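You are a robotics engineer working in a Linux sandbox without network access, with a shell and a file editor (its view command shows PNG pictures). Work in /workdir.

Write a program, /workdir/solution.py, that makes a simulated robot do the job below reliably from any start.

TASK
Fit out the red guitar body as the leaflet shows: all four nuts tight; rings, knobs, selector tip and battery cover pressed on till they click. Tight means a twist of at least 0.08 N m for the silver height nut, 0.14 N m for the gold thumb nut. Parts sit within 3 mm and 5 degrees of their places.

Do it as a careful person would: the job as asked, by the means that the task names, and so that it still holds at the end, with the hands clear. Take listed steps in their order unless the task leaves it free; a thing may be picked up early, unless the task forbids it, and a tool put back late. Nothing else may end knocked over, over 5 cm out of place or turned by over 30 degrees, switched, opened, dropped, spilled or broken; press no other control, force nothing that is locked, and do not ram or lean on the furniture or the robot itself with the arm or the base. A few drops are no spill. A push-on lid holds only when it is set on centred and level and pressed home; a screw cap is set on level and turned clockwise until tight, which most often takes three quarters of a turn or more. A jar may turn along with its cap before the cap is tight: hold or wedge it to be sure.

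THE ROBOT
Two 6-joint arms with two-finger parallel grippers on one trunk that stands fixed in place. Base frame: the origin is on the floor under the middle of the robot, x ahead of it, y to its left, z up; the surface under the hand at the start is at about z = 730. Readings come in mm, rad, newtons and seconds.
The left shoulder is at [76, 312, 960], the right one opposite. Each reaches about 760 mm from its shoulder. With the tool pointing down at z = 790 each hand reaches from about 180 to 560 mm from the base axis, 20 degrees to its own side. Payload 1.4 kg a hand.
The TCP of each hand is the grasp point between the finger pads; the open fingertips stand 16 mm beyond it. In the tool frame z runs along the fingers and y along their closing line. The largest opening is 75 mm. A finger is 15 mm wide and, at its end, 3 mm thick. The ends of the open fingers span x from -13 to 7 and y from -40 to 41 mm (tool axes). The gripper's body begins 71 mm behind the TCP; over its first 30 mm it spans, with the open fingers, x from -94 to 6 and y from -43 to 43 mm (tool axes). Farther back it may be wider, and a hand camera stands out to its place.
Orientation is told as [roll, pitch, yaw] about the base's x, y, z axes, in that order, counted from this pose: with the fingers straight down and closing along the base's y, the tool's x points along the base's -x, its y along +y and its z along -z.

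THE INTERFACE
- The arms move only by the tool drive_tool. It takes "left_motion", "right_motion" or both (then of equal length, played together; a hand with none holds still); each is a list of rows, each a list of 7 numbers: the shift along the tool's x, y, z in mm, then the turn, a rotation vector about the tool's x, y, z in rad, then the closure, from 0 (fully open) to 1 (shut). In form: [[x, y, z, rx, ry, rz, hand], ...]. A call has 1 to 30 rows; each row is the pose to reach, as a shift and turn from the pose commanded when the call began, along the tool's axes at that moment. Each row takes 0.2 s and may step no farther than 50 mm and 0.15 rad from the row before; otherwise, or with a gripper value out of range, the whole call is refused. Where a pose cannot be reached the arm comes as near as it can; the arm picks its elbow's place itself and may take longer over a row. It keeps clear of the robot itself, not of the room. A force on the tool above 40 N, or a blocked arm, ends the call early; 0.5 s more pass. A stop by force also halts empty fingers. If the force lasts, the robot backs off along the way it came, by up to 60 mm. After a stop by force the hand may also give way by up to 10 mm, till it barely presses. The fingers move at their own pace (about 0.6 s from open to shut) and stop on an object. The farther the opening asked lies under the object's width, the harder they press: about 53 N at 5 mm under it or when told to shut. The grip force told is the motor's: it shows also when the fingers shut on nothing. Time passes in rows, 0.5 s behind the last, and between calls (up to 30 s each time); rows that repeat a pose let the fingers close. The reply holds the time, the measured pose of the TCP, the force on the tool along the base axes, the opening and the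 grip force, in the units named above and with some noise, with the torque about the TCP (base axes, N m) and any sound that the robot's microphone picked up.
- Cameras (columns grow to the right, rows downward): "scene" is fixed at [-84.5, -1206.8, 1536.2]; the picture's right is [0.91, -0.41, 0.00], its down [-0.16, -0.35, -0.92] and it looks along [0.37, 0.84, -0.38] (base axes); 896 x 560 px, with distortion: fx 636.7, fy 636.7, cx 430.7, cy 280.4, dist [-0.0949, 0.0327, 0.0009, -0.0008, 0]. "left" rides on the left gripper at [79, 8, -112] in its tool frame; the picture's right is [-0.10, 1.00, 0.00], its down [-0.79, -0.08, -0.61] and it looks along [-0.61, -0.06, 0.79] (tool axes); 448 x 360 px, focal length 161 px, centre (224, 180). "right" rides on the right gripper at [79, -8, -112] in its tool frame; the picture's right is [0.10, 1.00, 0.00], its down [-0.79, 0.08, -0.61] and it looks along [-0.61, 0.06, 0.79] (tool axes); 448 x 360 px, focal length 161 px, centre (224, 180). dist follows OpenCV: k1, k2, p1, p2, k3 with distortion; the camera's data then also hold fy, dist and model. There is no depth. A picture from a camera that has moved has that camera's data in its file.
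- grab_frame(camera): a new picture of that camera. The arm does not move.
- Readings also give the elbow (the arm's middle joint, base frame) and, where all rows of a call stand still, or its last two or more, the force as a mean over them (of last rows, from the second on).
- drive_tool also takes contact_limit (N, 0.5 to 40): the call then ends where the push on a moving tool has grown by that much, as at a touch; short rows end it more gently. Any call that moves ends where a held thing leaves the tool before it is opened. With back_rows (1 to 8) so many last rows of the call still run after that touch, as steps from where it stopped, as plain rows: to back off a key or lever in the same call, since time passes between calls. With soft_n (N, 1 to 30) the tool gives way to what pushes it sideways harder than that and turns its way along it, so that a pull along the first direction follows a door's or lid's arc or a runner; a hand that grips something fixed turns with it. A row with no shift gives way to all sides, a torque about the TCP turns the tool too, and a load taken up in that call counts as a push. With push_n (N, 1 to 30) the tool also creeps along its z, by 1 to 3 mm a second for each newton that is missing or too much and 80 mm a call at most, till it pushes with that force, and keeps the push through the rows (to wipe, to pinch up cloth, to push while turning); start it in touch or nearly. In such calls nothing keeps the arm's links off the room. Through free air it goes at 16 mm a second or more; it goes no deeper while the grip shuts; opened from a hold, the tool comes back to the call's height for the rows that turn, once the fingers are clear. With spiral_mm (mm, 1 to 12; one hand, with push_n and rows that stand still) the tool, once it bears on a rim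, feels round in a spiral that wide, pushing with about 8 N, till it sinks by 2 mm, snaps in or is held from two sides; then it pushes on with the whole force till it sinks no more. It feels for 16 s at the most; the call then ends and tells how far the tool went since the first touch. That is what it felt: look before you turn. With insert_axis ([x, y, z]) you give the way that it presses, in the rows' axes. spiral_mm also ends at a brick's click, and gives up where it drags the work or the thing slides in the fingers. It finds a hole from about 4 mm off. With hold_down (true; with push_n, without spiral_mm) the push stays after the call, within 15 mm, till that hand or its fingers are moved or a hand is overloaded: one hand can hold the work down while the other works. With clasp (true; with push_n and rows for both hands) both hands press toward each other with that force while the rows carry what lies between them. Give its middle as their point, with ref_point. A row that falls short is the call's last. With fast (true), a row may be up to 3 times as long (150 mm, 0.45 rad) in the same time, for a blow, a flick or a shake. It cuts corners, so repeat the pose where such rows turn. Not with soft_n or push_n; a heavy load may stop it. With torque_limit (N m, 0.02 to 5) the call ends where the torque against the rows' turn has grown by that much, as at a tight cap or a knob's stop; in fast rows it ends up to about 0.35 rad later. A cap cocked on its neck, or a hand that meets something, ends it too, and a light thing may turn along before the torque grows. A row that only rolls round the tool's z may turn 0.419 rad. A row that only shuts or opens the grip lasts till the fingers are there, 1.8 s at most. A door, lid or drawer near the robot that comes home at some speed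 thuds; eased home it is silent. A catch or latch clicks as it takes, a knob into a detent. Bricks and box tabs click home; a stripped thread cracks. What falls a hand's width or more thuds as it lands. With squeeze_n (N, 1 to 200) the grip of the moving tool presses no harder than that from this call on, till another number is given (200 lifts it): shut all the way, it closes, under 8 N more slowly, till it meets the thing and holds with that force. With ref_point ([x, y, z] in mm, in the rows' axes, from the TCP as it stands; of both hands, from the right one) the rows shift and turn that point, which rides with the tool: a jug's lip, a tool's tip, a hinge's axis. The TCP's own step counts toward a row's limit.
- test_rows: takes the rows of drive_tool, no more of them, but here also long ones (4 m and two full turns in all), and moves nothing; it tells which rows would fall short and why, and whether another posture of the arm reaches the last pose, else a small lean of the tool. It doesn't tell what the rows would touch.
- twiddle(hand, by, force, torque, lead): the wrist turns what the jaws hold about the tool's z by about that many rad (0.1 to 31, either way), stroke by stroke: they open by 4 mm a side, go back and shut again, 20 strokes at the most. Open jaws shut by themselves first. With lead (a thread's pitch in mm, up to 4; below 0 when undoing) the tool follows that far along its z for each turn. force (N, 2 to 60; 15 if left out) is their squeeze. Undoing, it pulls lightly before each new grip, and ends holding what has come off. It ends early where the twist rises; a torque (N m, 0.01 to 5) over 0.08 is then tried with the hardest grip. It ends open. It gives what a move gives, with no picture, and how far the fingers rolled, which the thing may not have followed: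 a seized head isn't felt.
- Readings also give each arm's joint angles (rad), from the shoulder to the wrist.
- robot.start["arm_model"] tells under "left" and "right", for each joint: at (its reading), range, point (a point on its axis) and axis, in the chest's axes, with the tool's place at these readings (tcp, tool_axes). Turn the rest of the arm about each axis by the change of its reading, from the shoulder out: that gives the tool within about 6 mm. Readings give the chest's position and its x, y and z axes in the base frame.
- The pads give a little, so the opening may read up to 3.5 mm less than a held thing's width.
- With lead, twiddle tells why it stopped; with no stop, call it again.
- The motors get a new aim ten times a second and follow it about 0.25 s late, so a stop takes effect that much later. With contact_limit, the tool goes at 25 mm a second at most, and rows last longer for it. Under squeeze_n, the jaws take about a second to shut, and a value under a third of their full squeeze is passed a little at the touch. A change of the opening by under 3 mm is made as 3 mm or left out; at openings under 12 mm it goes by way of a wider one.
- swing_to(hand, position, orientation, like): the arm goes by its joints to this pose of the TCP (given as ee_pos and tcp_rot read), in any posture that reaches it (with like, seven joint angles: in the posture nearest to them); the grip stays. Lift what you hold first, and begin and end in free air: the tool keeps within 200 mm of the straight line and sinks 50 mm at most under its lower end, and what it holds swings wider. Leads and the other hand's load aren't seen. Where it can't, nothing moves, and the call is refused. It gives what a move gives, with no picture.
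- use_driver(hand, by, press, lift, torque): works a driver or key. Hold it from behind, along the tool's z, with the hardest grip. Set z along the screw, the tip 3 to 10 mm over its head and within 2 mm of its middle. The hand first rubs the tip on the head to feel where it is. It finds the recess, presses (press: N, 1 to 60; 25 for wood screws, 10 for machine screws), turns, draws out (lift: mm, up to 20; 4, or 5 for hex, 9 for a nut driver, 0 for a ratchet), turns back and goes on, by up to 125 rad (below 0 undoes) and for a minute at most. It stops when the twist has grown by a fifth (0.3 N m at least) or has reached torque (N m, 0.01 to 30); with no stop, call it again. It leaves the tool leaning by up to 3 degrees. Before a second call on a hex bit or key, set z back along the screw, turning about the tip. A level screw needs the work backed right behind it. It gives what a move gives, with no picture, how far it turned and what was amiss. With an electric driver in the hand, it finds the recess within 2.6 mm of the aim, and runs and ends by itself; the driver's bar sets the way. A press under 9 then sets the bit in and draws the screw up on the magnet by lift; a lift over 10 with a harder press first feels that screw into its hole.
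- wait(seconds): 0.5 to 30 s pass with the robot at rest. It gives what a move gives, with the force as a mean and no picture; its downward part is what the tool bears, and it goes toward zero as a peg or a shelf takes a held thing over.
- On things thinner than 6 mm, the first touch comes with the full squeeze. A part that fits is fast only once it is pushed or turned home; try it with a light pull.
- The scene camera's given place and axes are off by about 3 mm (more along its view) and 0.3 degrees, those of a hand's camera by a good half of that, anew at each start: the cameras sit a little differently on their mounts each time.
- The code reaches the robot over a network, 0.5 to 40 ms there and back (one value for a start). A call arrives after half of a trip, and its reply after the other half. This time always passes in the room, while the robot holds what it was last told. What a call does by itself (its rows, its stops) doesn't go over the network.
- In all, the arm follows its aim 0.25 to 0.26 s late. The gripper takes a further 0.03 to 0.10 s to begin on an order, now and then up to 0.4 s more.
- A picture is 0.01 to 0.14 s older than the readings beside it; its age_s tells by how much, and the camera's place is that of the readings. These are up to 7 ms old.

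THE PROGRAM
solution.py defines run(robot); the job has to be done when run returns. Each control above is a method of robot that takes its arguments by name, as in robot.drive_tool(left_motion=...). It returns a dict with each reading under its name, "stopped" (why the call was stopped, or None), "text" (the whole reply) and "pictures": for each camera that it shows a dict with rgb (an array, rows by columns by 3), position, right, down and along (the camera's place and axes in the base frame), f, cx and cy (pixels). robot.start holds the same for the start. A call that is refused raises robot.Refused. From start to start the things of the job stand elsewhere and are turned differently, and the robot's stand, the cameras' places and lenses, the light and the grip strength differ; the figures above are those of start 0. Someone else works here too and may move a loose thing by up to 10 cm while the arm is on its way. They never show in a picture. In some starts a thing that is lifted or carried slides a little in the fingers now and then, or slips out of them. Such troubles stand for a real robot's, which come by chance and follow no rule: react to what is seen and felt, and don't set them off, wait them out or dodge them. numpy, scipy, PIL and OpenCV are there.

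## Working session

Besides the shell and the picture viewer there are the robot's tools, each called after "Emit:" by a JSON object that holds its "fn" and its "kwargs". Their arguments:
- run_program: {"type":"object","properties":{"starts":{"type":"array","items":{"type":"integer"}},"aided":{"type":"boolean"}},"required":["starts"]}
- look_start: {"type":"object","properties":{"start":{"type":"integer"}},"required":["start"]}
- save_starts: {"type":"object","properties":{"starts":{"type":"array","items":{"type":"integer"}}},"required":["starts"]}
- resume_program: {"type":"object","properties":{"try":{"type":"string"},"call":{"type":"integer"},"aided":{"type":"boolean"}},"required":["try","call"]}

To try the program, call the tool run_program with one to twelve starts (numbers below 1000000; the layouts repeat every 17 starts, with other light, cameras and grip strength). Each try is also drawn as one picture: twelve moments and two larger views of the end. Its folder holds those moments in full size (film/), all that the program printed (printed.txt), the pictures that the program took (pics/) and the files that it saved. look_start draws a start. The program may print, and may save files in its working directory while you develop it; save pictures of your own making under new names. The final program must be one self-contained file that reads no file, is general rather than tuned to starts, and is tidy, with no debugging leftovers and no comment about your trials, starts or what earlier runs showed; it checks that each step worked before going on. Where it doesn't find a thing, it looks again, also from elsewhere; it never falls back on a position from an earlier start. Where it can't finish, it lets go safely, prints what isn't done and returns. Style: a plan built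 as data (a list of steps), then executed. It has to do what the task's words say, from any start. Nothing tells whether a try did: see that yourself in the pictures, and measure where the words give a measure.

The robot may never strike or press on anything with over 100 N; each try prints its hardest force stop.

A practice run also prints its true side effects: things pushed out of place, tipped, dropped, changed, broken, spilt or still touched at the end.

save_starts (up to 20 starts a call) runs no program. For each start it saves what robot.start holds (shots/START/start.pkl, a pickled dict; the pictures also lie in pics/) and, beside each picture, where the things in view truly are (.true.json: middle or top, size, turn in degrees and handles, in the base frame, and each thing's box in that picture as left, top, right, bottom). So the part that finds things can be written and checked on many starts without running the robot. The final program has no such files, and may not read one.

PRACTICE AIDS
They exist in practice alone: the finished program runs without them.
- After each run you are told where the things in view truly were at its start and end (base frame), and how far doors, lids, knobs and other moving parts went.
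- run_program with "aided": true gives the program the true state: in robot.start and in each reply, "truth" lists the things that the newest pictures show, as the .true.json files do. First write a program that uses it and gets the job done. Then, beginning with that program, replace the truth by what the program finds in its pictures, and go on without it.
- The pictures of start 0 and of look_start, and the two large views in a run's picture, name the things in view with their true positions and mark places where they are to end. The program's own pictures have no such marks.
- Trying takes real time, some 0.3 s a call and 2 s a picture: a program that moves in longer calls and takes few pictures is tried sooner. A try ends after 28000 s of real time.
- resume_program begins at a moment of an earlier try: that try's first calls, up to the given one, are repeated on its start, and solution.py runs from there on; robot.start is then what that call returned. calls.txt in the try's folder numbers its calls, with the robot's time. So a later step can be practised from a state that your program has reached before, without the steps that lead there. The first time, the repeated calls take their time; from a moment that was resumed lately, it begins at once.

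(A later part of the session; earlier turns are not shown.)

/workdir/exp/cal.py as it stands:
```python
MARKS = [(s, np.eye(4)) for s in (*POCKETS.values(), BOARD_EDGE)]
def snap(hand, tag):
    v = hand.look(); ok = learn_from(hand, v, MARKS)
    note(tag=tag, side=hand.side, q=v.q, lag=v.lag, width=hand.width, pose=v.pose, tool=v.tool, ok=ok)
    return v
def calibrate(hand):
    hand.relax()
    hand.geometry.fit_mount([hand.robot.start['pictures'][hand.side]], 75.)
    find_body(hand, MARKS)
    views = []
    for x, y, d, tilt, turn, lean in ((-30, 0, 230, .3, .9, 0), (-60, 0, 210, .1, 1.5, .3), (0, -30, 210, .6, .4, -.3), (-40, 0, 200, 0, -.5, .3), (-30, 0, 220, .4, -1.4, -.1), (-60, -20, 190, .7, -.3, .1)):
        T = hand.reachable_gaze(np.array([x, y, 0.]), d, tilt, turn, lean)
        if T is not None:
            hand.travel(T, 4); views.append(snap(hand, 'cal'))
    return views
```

```bash
cd /workdir && ls && wc -l dev/*.py exp/*.py *.py && cat b.sh build.py
```

```text
b.sh
build.py
dev
exp
lib.py
off.py
pics
rl.py
runs
shots
solution.py
start0
tmp
tools.py
truthlist.py
vl.py
   197 dev/10_geom.py
   133 dev/20_shapes.py
   134 dev/25_kinds.py
   122 dev/30_fit.py
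   162 dev/40_arm.py
   206 dev/45_hand.py
    59 dev/50_body.py
   165 dev/55_plan.py
   157 dev/70_act.py
    28 dev/base0.py
    73 dev/base1.py
    25 dev/kin0.py
    15 exp/cal.py
    25 exp/dev.py
    48 exp/glide.py
    14 exp/m1.py
    25 exp/m2.py
    31 exp/m3.py
    21 exp/rec.py
    36 exp/survey.py
     8 exp/truth.py
     5 build.py
    43 lib.py
    32 off.py
     7 rl.py
  1435 solution.py
    34 tools.py
    15 truthlist.py
    13 vl.py
  3268 total
#!/bin/bash
cd /workdir && python3 build.py exp/rec.py exp/cal.py exp/truth.py exp/dev.py exp/$1.py && python3 -c "exec(open('solution.py').read())"
import glob,sys
def source(extra=()):
    return ''.join(open(f).read() for f in sorted(glob.glob('/workdir/dev/[0-9][0-9]_*.py'))+list(extra))
if __name__=='__main__':
    open('/workdir/solution.py','w').write(source(sys.argv[1:]))
```

```bash
cd /workdir && cat dev/10_geom.py dev/20_shapes.py dev/25_kinds.py
```

```text
import base64
import contextlib
import functools
import itertools
import zlib
from dataclasses import dataclass, field
from types import SimpleNamespace

import cv2
import numpy as np
from scipy.spatial import ConvexHull

# ---------------------------------------------------------------- geometry

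X, Y, Z = np.eye(3)
DOWN = np.diag([-1.0, 1.0, -1.0])  # tool axes with the fingers straight down


def unit(v):
    return v / (np.linalg.norm(v, axis=-1, keepdims=True) + 1e-12)


def cross(a, b):
    i, j = [1, 2, 0], [2, 0, 1]
    return a[..., i] * b[..., j] - a[..., j] * b[..., i]


def rot(vector):
    return cv2.Rodrigues(np.array(vector, float))[0]


def rotvec(R):
    return cv2.Rodrigues(np.ascontiguousarray(R, float))[0].ravel()


def frame(p=(0, 0, 0), R=np.eye(3)):
    T = np.eye(4)
    T[:3, :3], T[:3, 3] = R, p
    return T


def inv(T):
    return frame(-T[:3, :3].T @ T[:3, 3], T[:3, :3].T)


def apply(T, points):
    return np.asarray(points, float) @ T[:3, :3].T + T[:3, 3]


def nudge(T, twist):
    """T shifted by twist[:3] and turned about its own origin by twist[3:], in world axes."""
    return frame(T[:3, 3] + twist[:3], rot(twist[3:]) @ T[:3, :3])


def twist_to(T, goal):
    return np.r_[goal[:3, 3] - T[:3, 3], rotvec(goal[:3, :3] @ T[:3, :3].T)]


def carry(origin, other):
    """The matrix that turns a twist about one origin into the same motion about another."""
    M = np.eye(6)
    M[:3, 3:] = cross(np.eye(3), other - origin).T
    return M


def raised(T, height):
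    return frame(T[:3, 3] + height * Z, T[:3, :3])


def angle(a, b):
    return float(np.arccos(np.clip(unit(a) @ unit(b), -1, 1)))


def turn_onto(a, b):
    """The least rotation that takes direction a to direction b."""
    axis = cross(a, b)
    if np.linalg.norm(axis) < 1e-9:
        axis = cross(a, X if abs(a[0]) < 0.9 else Y)
    return rot(unit(axis) * angle(a, b))


def spread(shift, turn):
    """A diagonal pose covariance from standard deviations in mm and rad."""
    return np.diag(np.r_[np.broadcast_to(shift, 3), np.broadcast_to(turn, 3)] ** 2.0)


def circle(r, x=0.0, y=0.0, n=24):
    t = np.arange(n) * 2 * np.pi / n
    return np.c_[x + r * np.cos(t), y + r * np.sin(t)]


def rectangle(length, width, x=0.0, y=0.0, corner=0.0):
    signs = np.array([[1, 1], [-1, 1], [-1, -1], [1, -1]])
    centres = signs * [length / 2 - corner, width / 2 - corner] + [x, y]
    if not corner:
        return centres
    t = np.arange(4)[:, None] * np.pi / 2 + np.linspace(0, np.pi / 2, 4)
    return (centres[:, None] + corner * np.stack([np.cos(t), np.sin(t)], -1)).reshape(-1, 2)


def at_height(outline, z):
    return np.c_[outline, np.full(len(outline), float(z))]


class Solid:
    """A convex body: its corners and its bounding planes."""

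    def __init__(self, points):
        self.hull = ConvexHull(points)
        self.corners = np.asarray(points, float)[self.hull.vertices]
        self.planes = np.unique(self.hull.equations.round(5), axis=0)

    def blocks(self, points, eye):
        """Which lines of sight from the eye to these points pass through the body."""
        a = points @ self.planes[:, :3].T + self.planes[:, 3]
        b = (self.planes[:, :3] @ eye + self.planes[:, 3]) - a
        t = -a / np.where(np.abs(b) < 1e-9, 1e-9, b)
        enter = np.where(b < 0, t, 0).max(1)
        leave = np.where(b >= 0, t, 1).min(1)
        return (leave - enter) * np.linalg.norm(eye - points, axis=1) > 0.5

    def gap(self, points):
        """A lower bound of each point's distance from the body; negative inside."""
        return (points @ self.planes[:, :3].T + self.planes[:, 3]).max(-1)


class Shape:
    """Convex solids, and samples along the edges that a picture of them may show.

    A sample is a row: point, direction, the normals of the two faces, whether it shows
    only as an outline, weight, and whether it is a pocket's rim (dark inside).
    """

    def __init__(self, step=2.5):
        self.step, self.solids, self.edges = step, [], np.zeros((0, 15))

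    def line(self, a, b, n1, n2, smooth=False, weight=1.0, rim=False):
        length = np.linalg.norm(b - a)
        n = max(1, round(length / self.step))
        points = a + (b - a) * ((np.arange(n) + 0.5) / n)[:, None]
        rest = np.r_[unit(b - a), n1, n2, smooth, weight * length / n / self.step, rim]
        self.edges = np.vstack([self.edges, np.c_[points, np.tile(rest, (n, 1))]])
        return self

    def solid(self, *layers, weight=1.0):
        """Add the convex hull of (outline, height) layers."""
        body = Solid(np.vstack([at_height(*layer) for layer in layers]))
        self.solids.append(body)
        hull = body.hull
        for i, j in np.ndindex(hull.neighbors.shape):
            k = hull.neighbors[i, j]
            n1, n2 = hull.equations[i, :3], hull.equations[k, :3]
            if weight and k > i and n1 @ n2 < 0.9999:
                a, b = hull.points[np.delete(hull.simplices[i], j)]
                self.line(a, b, n1, n2, n1 @ n2 > 0.6, weight)
        return self

    def prism(self, outline, low, high, weight=1.0):
        return self.solid((outline, low), (outline, high), weight=weight)

    def lathe(self, *profile, x=0.0, y=0.0, weight=1.0):
        """Add a turned body from (radius, height) pairs."""
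        n = 24 if max(r for r, _ in profile) > 4 else 12
        return self.solid(*[(circle(r, x, y, n), z) for r, z in profile], weight=weight)

    def mark(self, outline, z, side=1, weight=1.0, rim=False):
        """Add a closed line on a face that looks up (side 1) or down (side -1)."""
        points = at_height(outline, z)
        for a, b in zip(points, np.roll(points, -1, 0)):
            self.line(a, b, side * Z, side * Z, False, weight, rim)
        return self

    def corners(self):
        return np.vstack([body.corners for body in self.solids])

    def blocks(self, points, eye):
        hidden = np.zeros(len(points), bool)
        for body in self.solids:
            hidden |= body.blocks(points, eye)
        return hidden

    def gap(self, points):
        return np.min([body.gap(points) for body in self.solids], 0)

    def seen_from(self, eye):
        """The edge samples that an eye at this place in the shape's own frame can see."""
        e = self.edges
        sight = unit(eye - e[:, :3])
        f1, f2 = (sight * e[:, 6:9]).sum(1), (sight * e[:, 9:12]).sum(1)
        e = e[np.where(e[:, 12] > 0, f1 * f2 < 0, np.maximum(f1, f2) > 0.12)]
        return e[~self.blocks(e[:, :3] + 0.1 * (e[:, 6:9] + e[:, 9:12]), eye)]

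    def outline_only(self):
        shape = Shape()
        shape.edges = self.edges
        return shape


# ---------------------------------------------------------------- the things of the job (mm)

TABLE_Z, BOARD_Z, BODY_Z = 730.0, 742.0, 778.0
SHAFT_X = 27.6


def pickup_shape():
    side, face = rectangle(38, 70, corner=2), rectangle(36, 68, corner=1)
    shape = Shape().solid((side, -13), (side, 12), (face, 13)).mark(rectangle(37, 69), 13.2, weight=0.5)
    for x in (-9.2, 9.2):
        for y in (np.arange(6) - 2.5) * 10.45:
            shape.mark(circle(2.5, x, y, 6), 13.2, weight=0.6)
    return shape


def bar_shape(width, length, half, y, bore):
    shape = Shape().prism(rectangle(width, length), -half, half)
    return shape.mark(circle(bore, 0, y, 10), half).mark(circle(bore, 0, -y, 10), half)


def plate_shape():
    shape = Shape().prism(rectangle(92, 30, corner=9), -2, 1.3)
    for x in (-SHAFT_X, SHAFT_X):
        shape.lathe((8.5, -16.5), (10, -15), (10, -2), x=x, weight=0.5)
        shape.lathe((2.7, 1.3), (2.7, 13.6), (1, 16.5), x=x, weight=1.5)
    return shape


def selector_shape():
    shape = Shape(2).lathe((8.6, -21), (8.6, -6), weight=0.6).lathe((16, -6), (16, -4.4))
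    return shape.lathe((7.5, -4.4), (7.5, 5)).lathe((1.8, 5), (1.8, 19.5), (0.7, 21), weight=1.5)


def battery_shape():
    return Shape().prism(rectangle(44.8, 25.4, -1.5), -8.5, 8.5).prism(rectangle(3, 18, 22.4), -3, 3, weight=0)


def ring_shape():
    outer, inner = rectangle(52, 92), rectangle(39.6, 72.1)
    shape = Shape()
    shape.edges = Shape().prism(outer, -4, 4).mark(inner, 4).mark(inner, -4).edges
    for i in range(4):
        shape.prism(np.array([outer[i - 1], outer[i], inner[i], inner[i - 1]]), -4, 4, weight=0)
    return shape


def nut_shape(r, half, bore):
    shape = Shape(2).lathe((r, -half), (r, half))
    return shape.mark(circle(bore, n=10), half).mark(circle(bore, n=10), -half, -1)


def knob_shape():
    shape = Shape(2).lathe((10.7, -8.5), (10.2, 5.5), (8.8, 8.5))
    return shape.mark(circle(8.4), 8.5, weight=1.5).mark(circle(3.2, n=10), -8.5, -1, weight=0.3)


def tip_shape():
    dome = [(5.8 * np.cos(t), 5.4 + 4.1 * np.sin(t)) for t in (0, 0.45, 0.9, 1.35)]
    return Shape(1.5).lathe((6, -9.5), *dome).mark(circle(2.1, n=10), -9.5, -1)


def cover_shape():
    shape = Shape().prism(rectangle(66, 58, corner=2.7), -4, -0.9)
    return shape.prism(rectangle(33, 11.2), -0.9, 9, weight=0.4).prism(rectangle(56, 48), -9, -4, weight=0)


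def finger_shape(side):
    """One finger about the TCP, with its inner face at y = 0, and the outline that the camera sees."""
    def section(front, back, outer, outer_back):
        return np.array([[front, 0], [front, outer], [back, outer_back], [back, 0]]) * [1, side]
    waist = (section(7, -22, 5.2, 3), -7)
    shape = Shape(2).solid((section(7, -5, 2, 2), 15.5), waist, weight=0)
    shape.solid(waist, (section(8, -80, 26, 12), -64), weight=0)
    facing = unit(np.array([0.6, 0, -0.8]))
    for nodes in ([[8.1, 0.7, 13.7], [6.8, 4.2, 3.5], [6.8, 5.2, -7.5], [7.7, 20.4, -47.5]],
                  [[-3.7, -0.4, 13.7], [-17, -0.4, -1.5], [-49.5, 1.9, -37.5]]):
        nodes = np.array(nodes) * [1, side, 1]
        for a, b in zip(nodes, nodes[1:]):
            shape.line(a, b, facing, facing)
    return shape


FINGERS = {side: finger_shape(side) for side in (-1, 1)}
PALM = Shape().prism(rectangle(104, 96, -42), -101, -60, weight=0).lathe((34, -240), (34, -101), x=-44, weight=0)


def hand_pieces(width):
    return [(FINGERS[side], frame([0, side * width / 2, 0])) for side in (-1, 1)] + [(PALM, np.eye(4))]


# The guitar body's frame lies in its top face, with x toward the neck.
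OUTLINE = np.array([
    (-170, 0), (-167, 35), (-160, 66), (-144, 97), (-119, 118), (-91, 126), (-56, 124), (-35, 114), (-10, 97),
    (10, 90), (30, 88), (50, 93), (81, 104), (116, 108), (147, 102), (167, 90), (172, 77), (162, 60), (131, 50),
    (111, 35), (106, 19), (106, -22), (94, -48), (107, -73), (107, -94), (93, -106), (71, -109), (40, -100),
    (15, -90), (-5, -87), (-30, -92), (-56, -106), (-81, -123), (-111, -126), (-137, -117), (-154, -97),
    (-165, -63), (-169, -30)], float)
BOARD = rectangle(850, 330, 3.2, -20.1)
TAIL_X, TAIL_Y, TAIL_TOP = -126.5, 41.0, 25.0
BRIDGE_X, BRIDGE_Y, BRIDGE_TOP = -79.3, 37.0, 21.0
PICKUP_X = (-28.5, 47.6)
PLATE_AT, BATTERY_AT, SELECTOR_AT = (-94.0, -83.1), (-88.5, 88.0), (65.7, -78.2)


def pocket_shapes():
    corner = np.array([[49.5, 27.4], [21.2, 27.4], [21.2, 48]]) / 2
    half = np.vstack([corner, corner[::-1] * [-1, 1]])
    outlines = {"silver pickup": rectangle(38.9, 70.9, PICKUP_X[0]), "black pickup": rectangle(38.9, 70.9, PICKUP_X[1]),
                "plate": rectangle(79.2, 21.7, *PLATE_AT), "battery": np.vstack([half, -half]) + BATTERY_AT,
                "selector": circle(9.5, *SELECTOR_AT, 16)}
    return {name: Shape(3).mark(outline, 0, rim=True) for name, outline in outlines.items()}


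def body_shape():
    shape, depth = Shape(), BOARD_Z - BODY_Z
    x, y = OUTLINE.T
    for part in (x <= -30, (x >= -35) & (x <= 50), (x >= 30) & (y > 0), (x >= 40) & (x <= 107) & (y < 95)):
        shape.prism(OUTLINE[part], depth, -0.5, weight=0)
    return shape


def posts_shape():
    shape = Shape(2)
    for x, y, top in ((TAIL_X, TAIL_Y, TAIL_TOP), (BRIDGE_X, BRIDGE_Y, BRIDGE_TOP)):
        for side in (-1, 1):
            shape.lathe((2.2, 0), (2.2, top - 1.5), (1, top), x=x, y=side * y)
    return shape


POCKETS, BODY, POSTS = pocket_shapes(), body_shape(), posts_shape()
BOARD_EDGE = Shape(10).mark(BOARD, BOARD_Z - BODY_Z, weight=0.7)
BOARD_EDGE.solids = BODY.solids


# ---------------------------------------------------------------- the parts and the ways to hold them

FULL_OPENING = 75.0
ROUND = 24  # so many turns about its axis stand for all those of a round part
PAD = np.array([[7, 16], [-5, 16], [-24, -10], [7, -10]], float)  # a finger's inner face (x, z)
LEANS = 48  # steps of the fingers' direction about the closing line


def hand_points():
    """Points on the hand, with the side (-1, 0 or 1) with which each opens and whether it is a fingertip's."""
    finger = [(x, y, 16, 1) for x in (-5, -1, 3, 7) for y in (0, 2.5)]
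    finger += [(x, y, z, 1) for back, outer, z in ((-9, 3.4, 11), (-13, 4, 6), (-17, 4.6, 0), (-22, 5.2, -7))
               for x in (back, 7) for y in (0, outer)]
    finger += [(x, y, z, 0) for back, outer, z in ((-36, 10, -21), (-50, 15, -35), (-65, 20, -50), (-80, 25, -64))
               for x, y in ((back, 0), (back, outer / 2), (back / 2, outer * 0.7), (8, 0), (8, outer))]
    points = [(x, side * y, z, side, tip) for x, y, z, tip in finger for side in (-1, 1)]
    body = [(x, z) for x in (-94, -70, -45, -20, 8) for z in (-66,)] + [(-94, -101), (8, -101)]
    points += [(x, y, z, 0, 0) for x, z in body for y in np.linspace(-48, 48, 6)]
    camera = ((58, -108), (72, -98), (88, -104), (100, -120))
    points += [(x, y, z, 0, 0) for x, z in camera for y in np.linspace(-30, 30, 4)]
    points += [(-44 + x, y, z, 0, 0) for z in (-150, -230) for x, y in circle(36, n=6)]
    points = np.array(points, float)
    return points[:, :3], points[:, 3:4] * Y, points[:, 4] > 0


HAND, HAND_SIDE, HAND_TIP = hand_points()


def hand_at(width):
    return HAND + HAND_SIDE * np.asarray(width, float)[..., None, None] / 2


@dataclass(eq=False)
class Pinch:
    """Two opposite sides of a part: the middle between them, the closing line, the width,
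    and half of the line along which the pads should touch."""
    centre: tuple
    axis: np.ndarray
    width: float
    line: np.ndarray
    cost: float = 0.0
    room: float = 8.0  # how far each finger stands off before it closes
    final: bool = True  # whether the part can be fitted in this hold

    @property
    def opening(self):
        return min(self.width + 2 * self.room, FULL_OPENING)


@dataclass(eq=False)
class Kind:
    name: str
    shape: Shape
    pinches: list
    turns: int = 2  # how many turns about its z leave it the same
    two_sided: bool = False  # the same upside down
    topple: float = 0.0  # the slant (rad) from which it is sure to fall upright
    rests: tuple = (Z,)  # which of its axes may point up when it is set down

    def __post_init__(self):
        self.corners = self.shape.corners()
        self.round = self.turns == ROUND
        self.radius = np.linalg.norm(self.corners[:, :2], axis=1).max()
        self.bottom, self.top = self.corners[:, 2].min(), self.corners[:, 2].max()
        alike = [rot(2 * np.pi * i / self.turns * Z) for i in range(self.turns)]
        self.alike = np.array([frame(R=R) for R in alike + [R @ rot(np.pi * Y) for R in alike if self.two_sided]])

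    def grasps(self):
        """The tool's poses in the part's frame, and for each its pinch, its pad's depth and lean, and its cost."""
        edges = np.roll(PAD, -1, 0) - PAD
        inward = unit(np.c_[-edges[:, 1], edges[:, 0]])
        poses, rows = [], []
        for (i, pinch), lean in itertools.product(enumerate(self.pinches), range(LEANS)):
            half = np.linalg.norm(pinch.line)
            across = cross(pinch.axis, unit(pinch.line))
            touch = np.linspace(-1, 1, 21)[:, None] * pinch.line + np.array([-2, 0, 2])[:, None, None] * across
            along = rot(2 * np.pi * lean / LEANS * pinch.axis) @ (-Z if abs(pinch.axis[2]) < 0.5 else X)
            R = np.c_[cross(pinch.axis, along), pinch.axis, along]
            for level, z in enumerate(np.arange(0, 25, 2.0)):
                spots = np.array([[x, z] for x in (-2, 0, 1.5, 3, 4.5, 6, 8, 10, -5, -8)])
                on_pad = (touch @ R)[None, ..., ::2] + spots[:, None, None]
                inside = np.clip(((on_pad[..., None, :] - PAD) * inward).sum(-1).min(-1) + 0.5, 0, 1)
                lengths = inside.mean(-1) * 2 * half
                held = np.minimum(0.7 * lengths.min(1) + 0.3 * lengths.mean(1), 12) - 0.03 * np.abs(spots[:, 0])
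                x = spots[held.argmax(), 0]
                T = frame(pinch.centre - R @ [x, 0, z], R)
                if held.max() > 2 and self.shape.gap(apply(T, hand_at(pinch.width + 2))).min() > 0:
                    poses.append(T)
                    rows.append((i, level, lean, pinch.cost + 8 / held.max()))
        pinch, level, lean, cost = np.array(rows).T
        pinch = pinch.astype(int)
        width, opening, final = np.array([(p.width, p.opening, p.final) for p in self.pinches])[pinch].T
        return SimpleNamespace(poses=np.array(poses), pinch=pinch, level=level.astype(int), lean=lean.astype(int),
                               cost=cost, width=width, opening=opening, final=final > 0)


PICKUP_PINCHES = [Pinch((0, 0, 3), X, 38, 10 * Z), Pinch((0, 0, 0), Y, 70, 12 * Z, 3),
                  Pinch((0, 0, 0), Z, 26, 12 * X, 1, final=False)]
SILVER_PICKUP = Kind("silver pickup", pickup_shape(), PICKUP_PINCHES, topple=0.4)
BLACK_PICKUP = Kind("black pickup", pickup_shape(), PICKUP_PINCHES, topple=0.4)
TAILPIECE = Kind("tailpiece", bar_shape(18, 102, 6.5, 41, 3.8),
                 [Pinch((0, y, 0), X, 18, 6.5 * Z, abs(y) / 15) for y in (0, -22, 22)])
BRIDGE = Kind("bridge", bar_shape(14, 92, 5, 37, 3.3),
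              [Pinch((0, y, 0), X, 14, 5 * Z, abs(y) / 15) for y in (0, -20, 20)])
HEIGHT_NUT = Kind("height nut", nut_shape(9.9, 4, 2.7), [Pinch((0, 0, 0), Y, 20, 4 * Z)], ROUND, True, 0.55)
THUMB_NUT = Kind("thumb nut", nut_shape(10.4, 6, 3.3), [Pinch((0, 0, 0), Y, 21, 6 * Z)], ROUND, True, 0.55)
RING = Kind("ring", ring_shape(),
            [Pinch((0, 0, 0), X, 52, 4 * Z), Pinch((0, 41, 0), Y, 10, 4 * Z, 1, final=False),
             Pinch((0, 41, 0), -Y, 10, 4 * Z, 1, final=False), Pinch((22.9, 0, 0), X, 6.2, 4 * Z, 1, final=False),
             Pinch((22.9, 0, 0), -X, 6.2, 4 * Z, 1, final=False)])
BATTERY = Kind("battery", battery_shape(), [Pinch((0, 0, 0), Y, 26, 8.5 * Z), Pinch((0, 0, 0), X, 48, 8.5 * Z, 1)])
SELECTOR = Kind("selector", selector_shape(), [Pinch((0, 0, 0.5), Y, 15, 4.5 * Z, room=7),
                                               Pinch((0, 0, 12), Y, 3.6, 7 * Z, 1.5, room=10)], ROUND)
PLATE = Kind("control plate", plate_shape(),
             [Pinch((0, 0, -0.3), Y, 30, 8 * X)]
             + [Pinch((SHAFT_X, 0, 8.5), rot(turn * Z) @ X, 5.4, 5 * Z, 2) for turn in np.arange(8) * np.pi / 4])
COVER = Kind("battery cover", cover_shape(), [Pinch((0, 0, 4), Y, 11.2, 5 * Z), Pinch((0, 0, 4), X, 33, 5 * Z, 0.5)])
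KNOB = Kind("knob", knob_shape(), [Pinch((0, 0, -1), Y, 21, 7 * Z)], ROUND, topple=0.4)
TIP = Kind("selector tip", tip_shape(), [Pinch((0, 0, -1.5), Y, 12, 7.5 * Z)], ROUND, topple=0.13)


@dataclass(eq=False)
class Part:
    kind: Kind
    pose: np.ndarray
    cov: np.ndarray
    fitted: bool = False

    @property
    def place(self):
        return self.pose[:3, 3]
```

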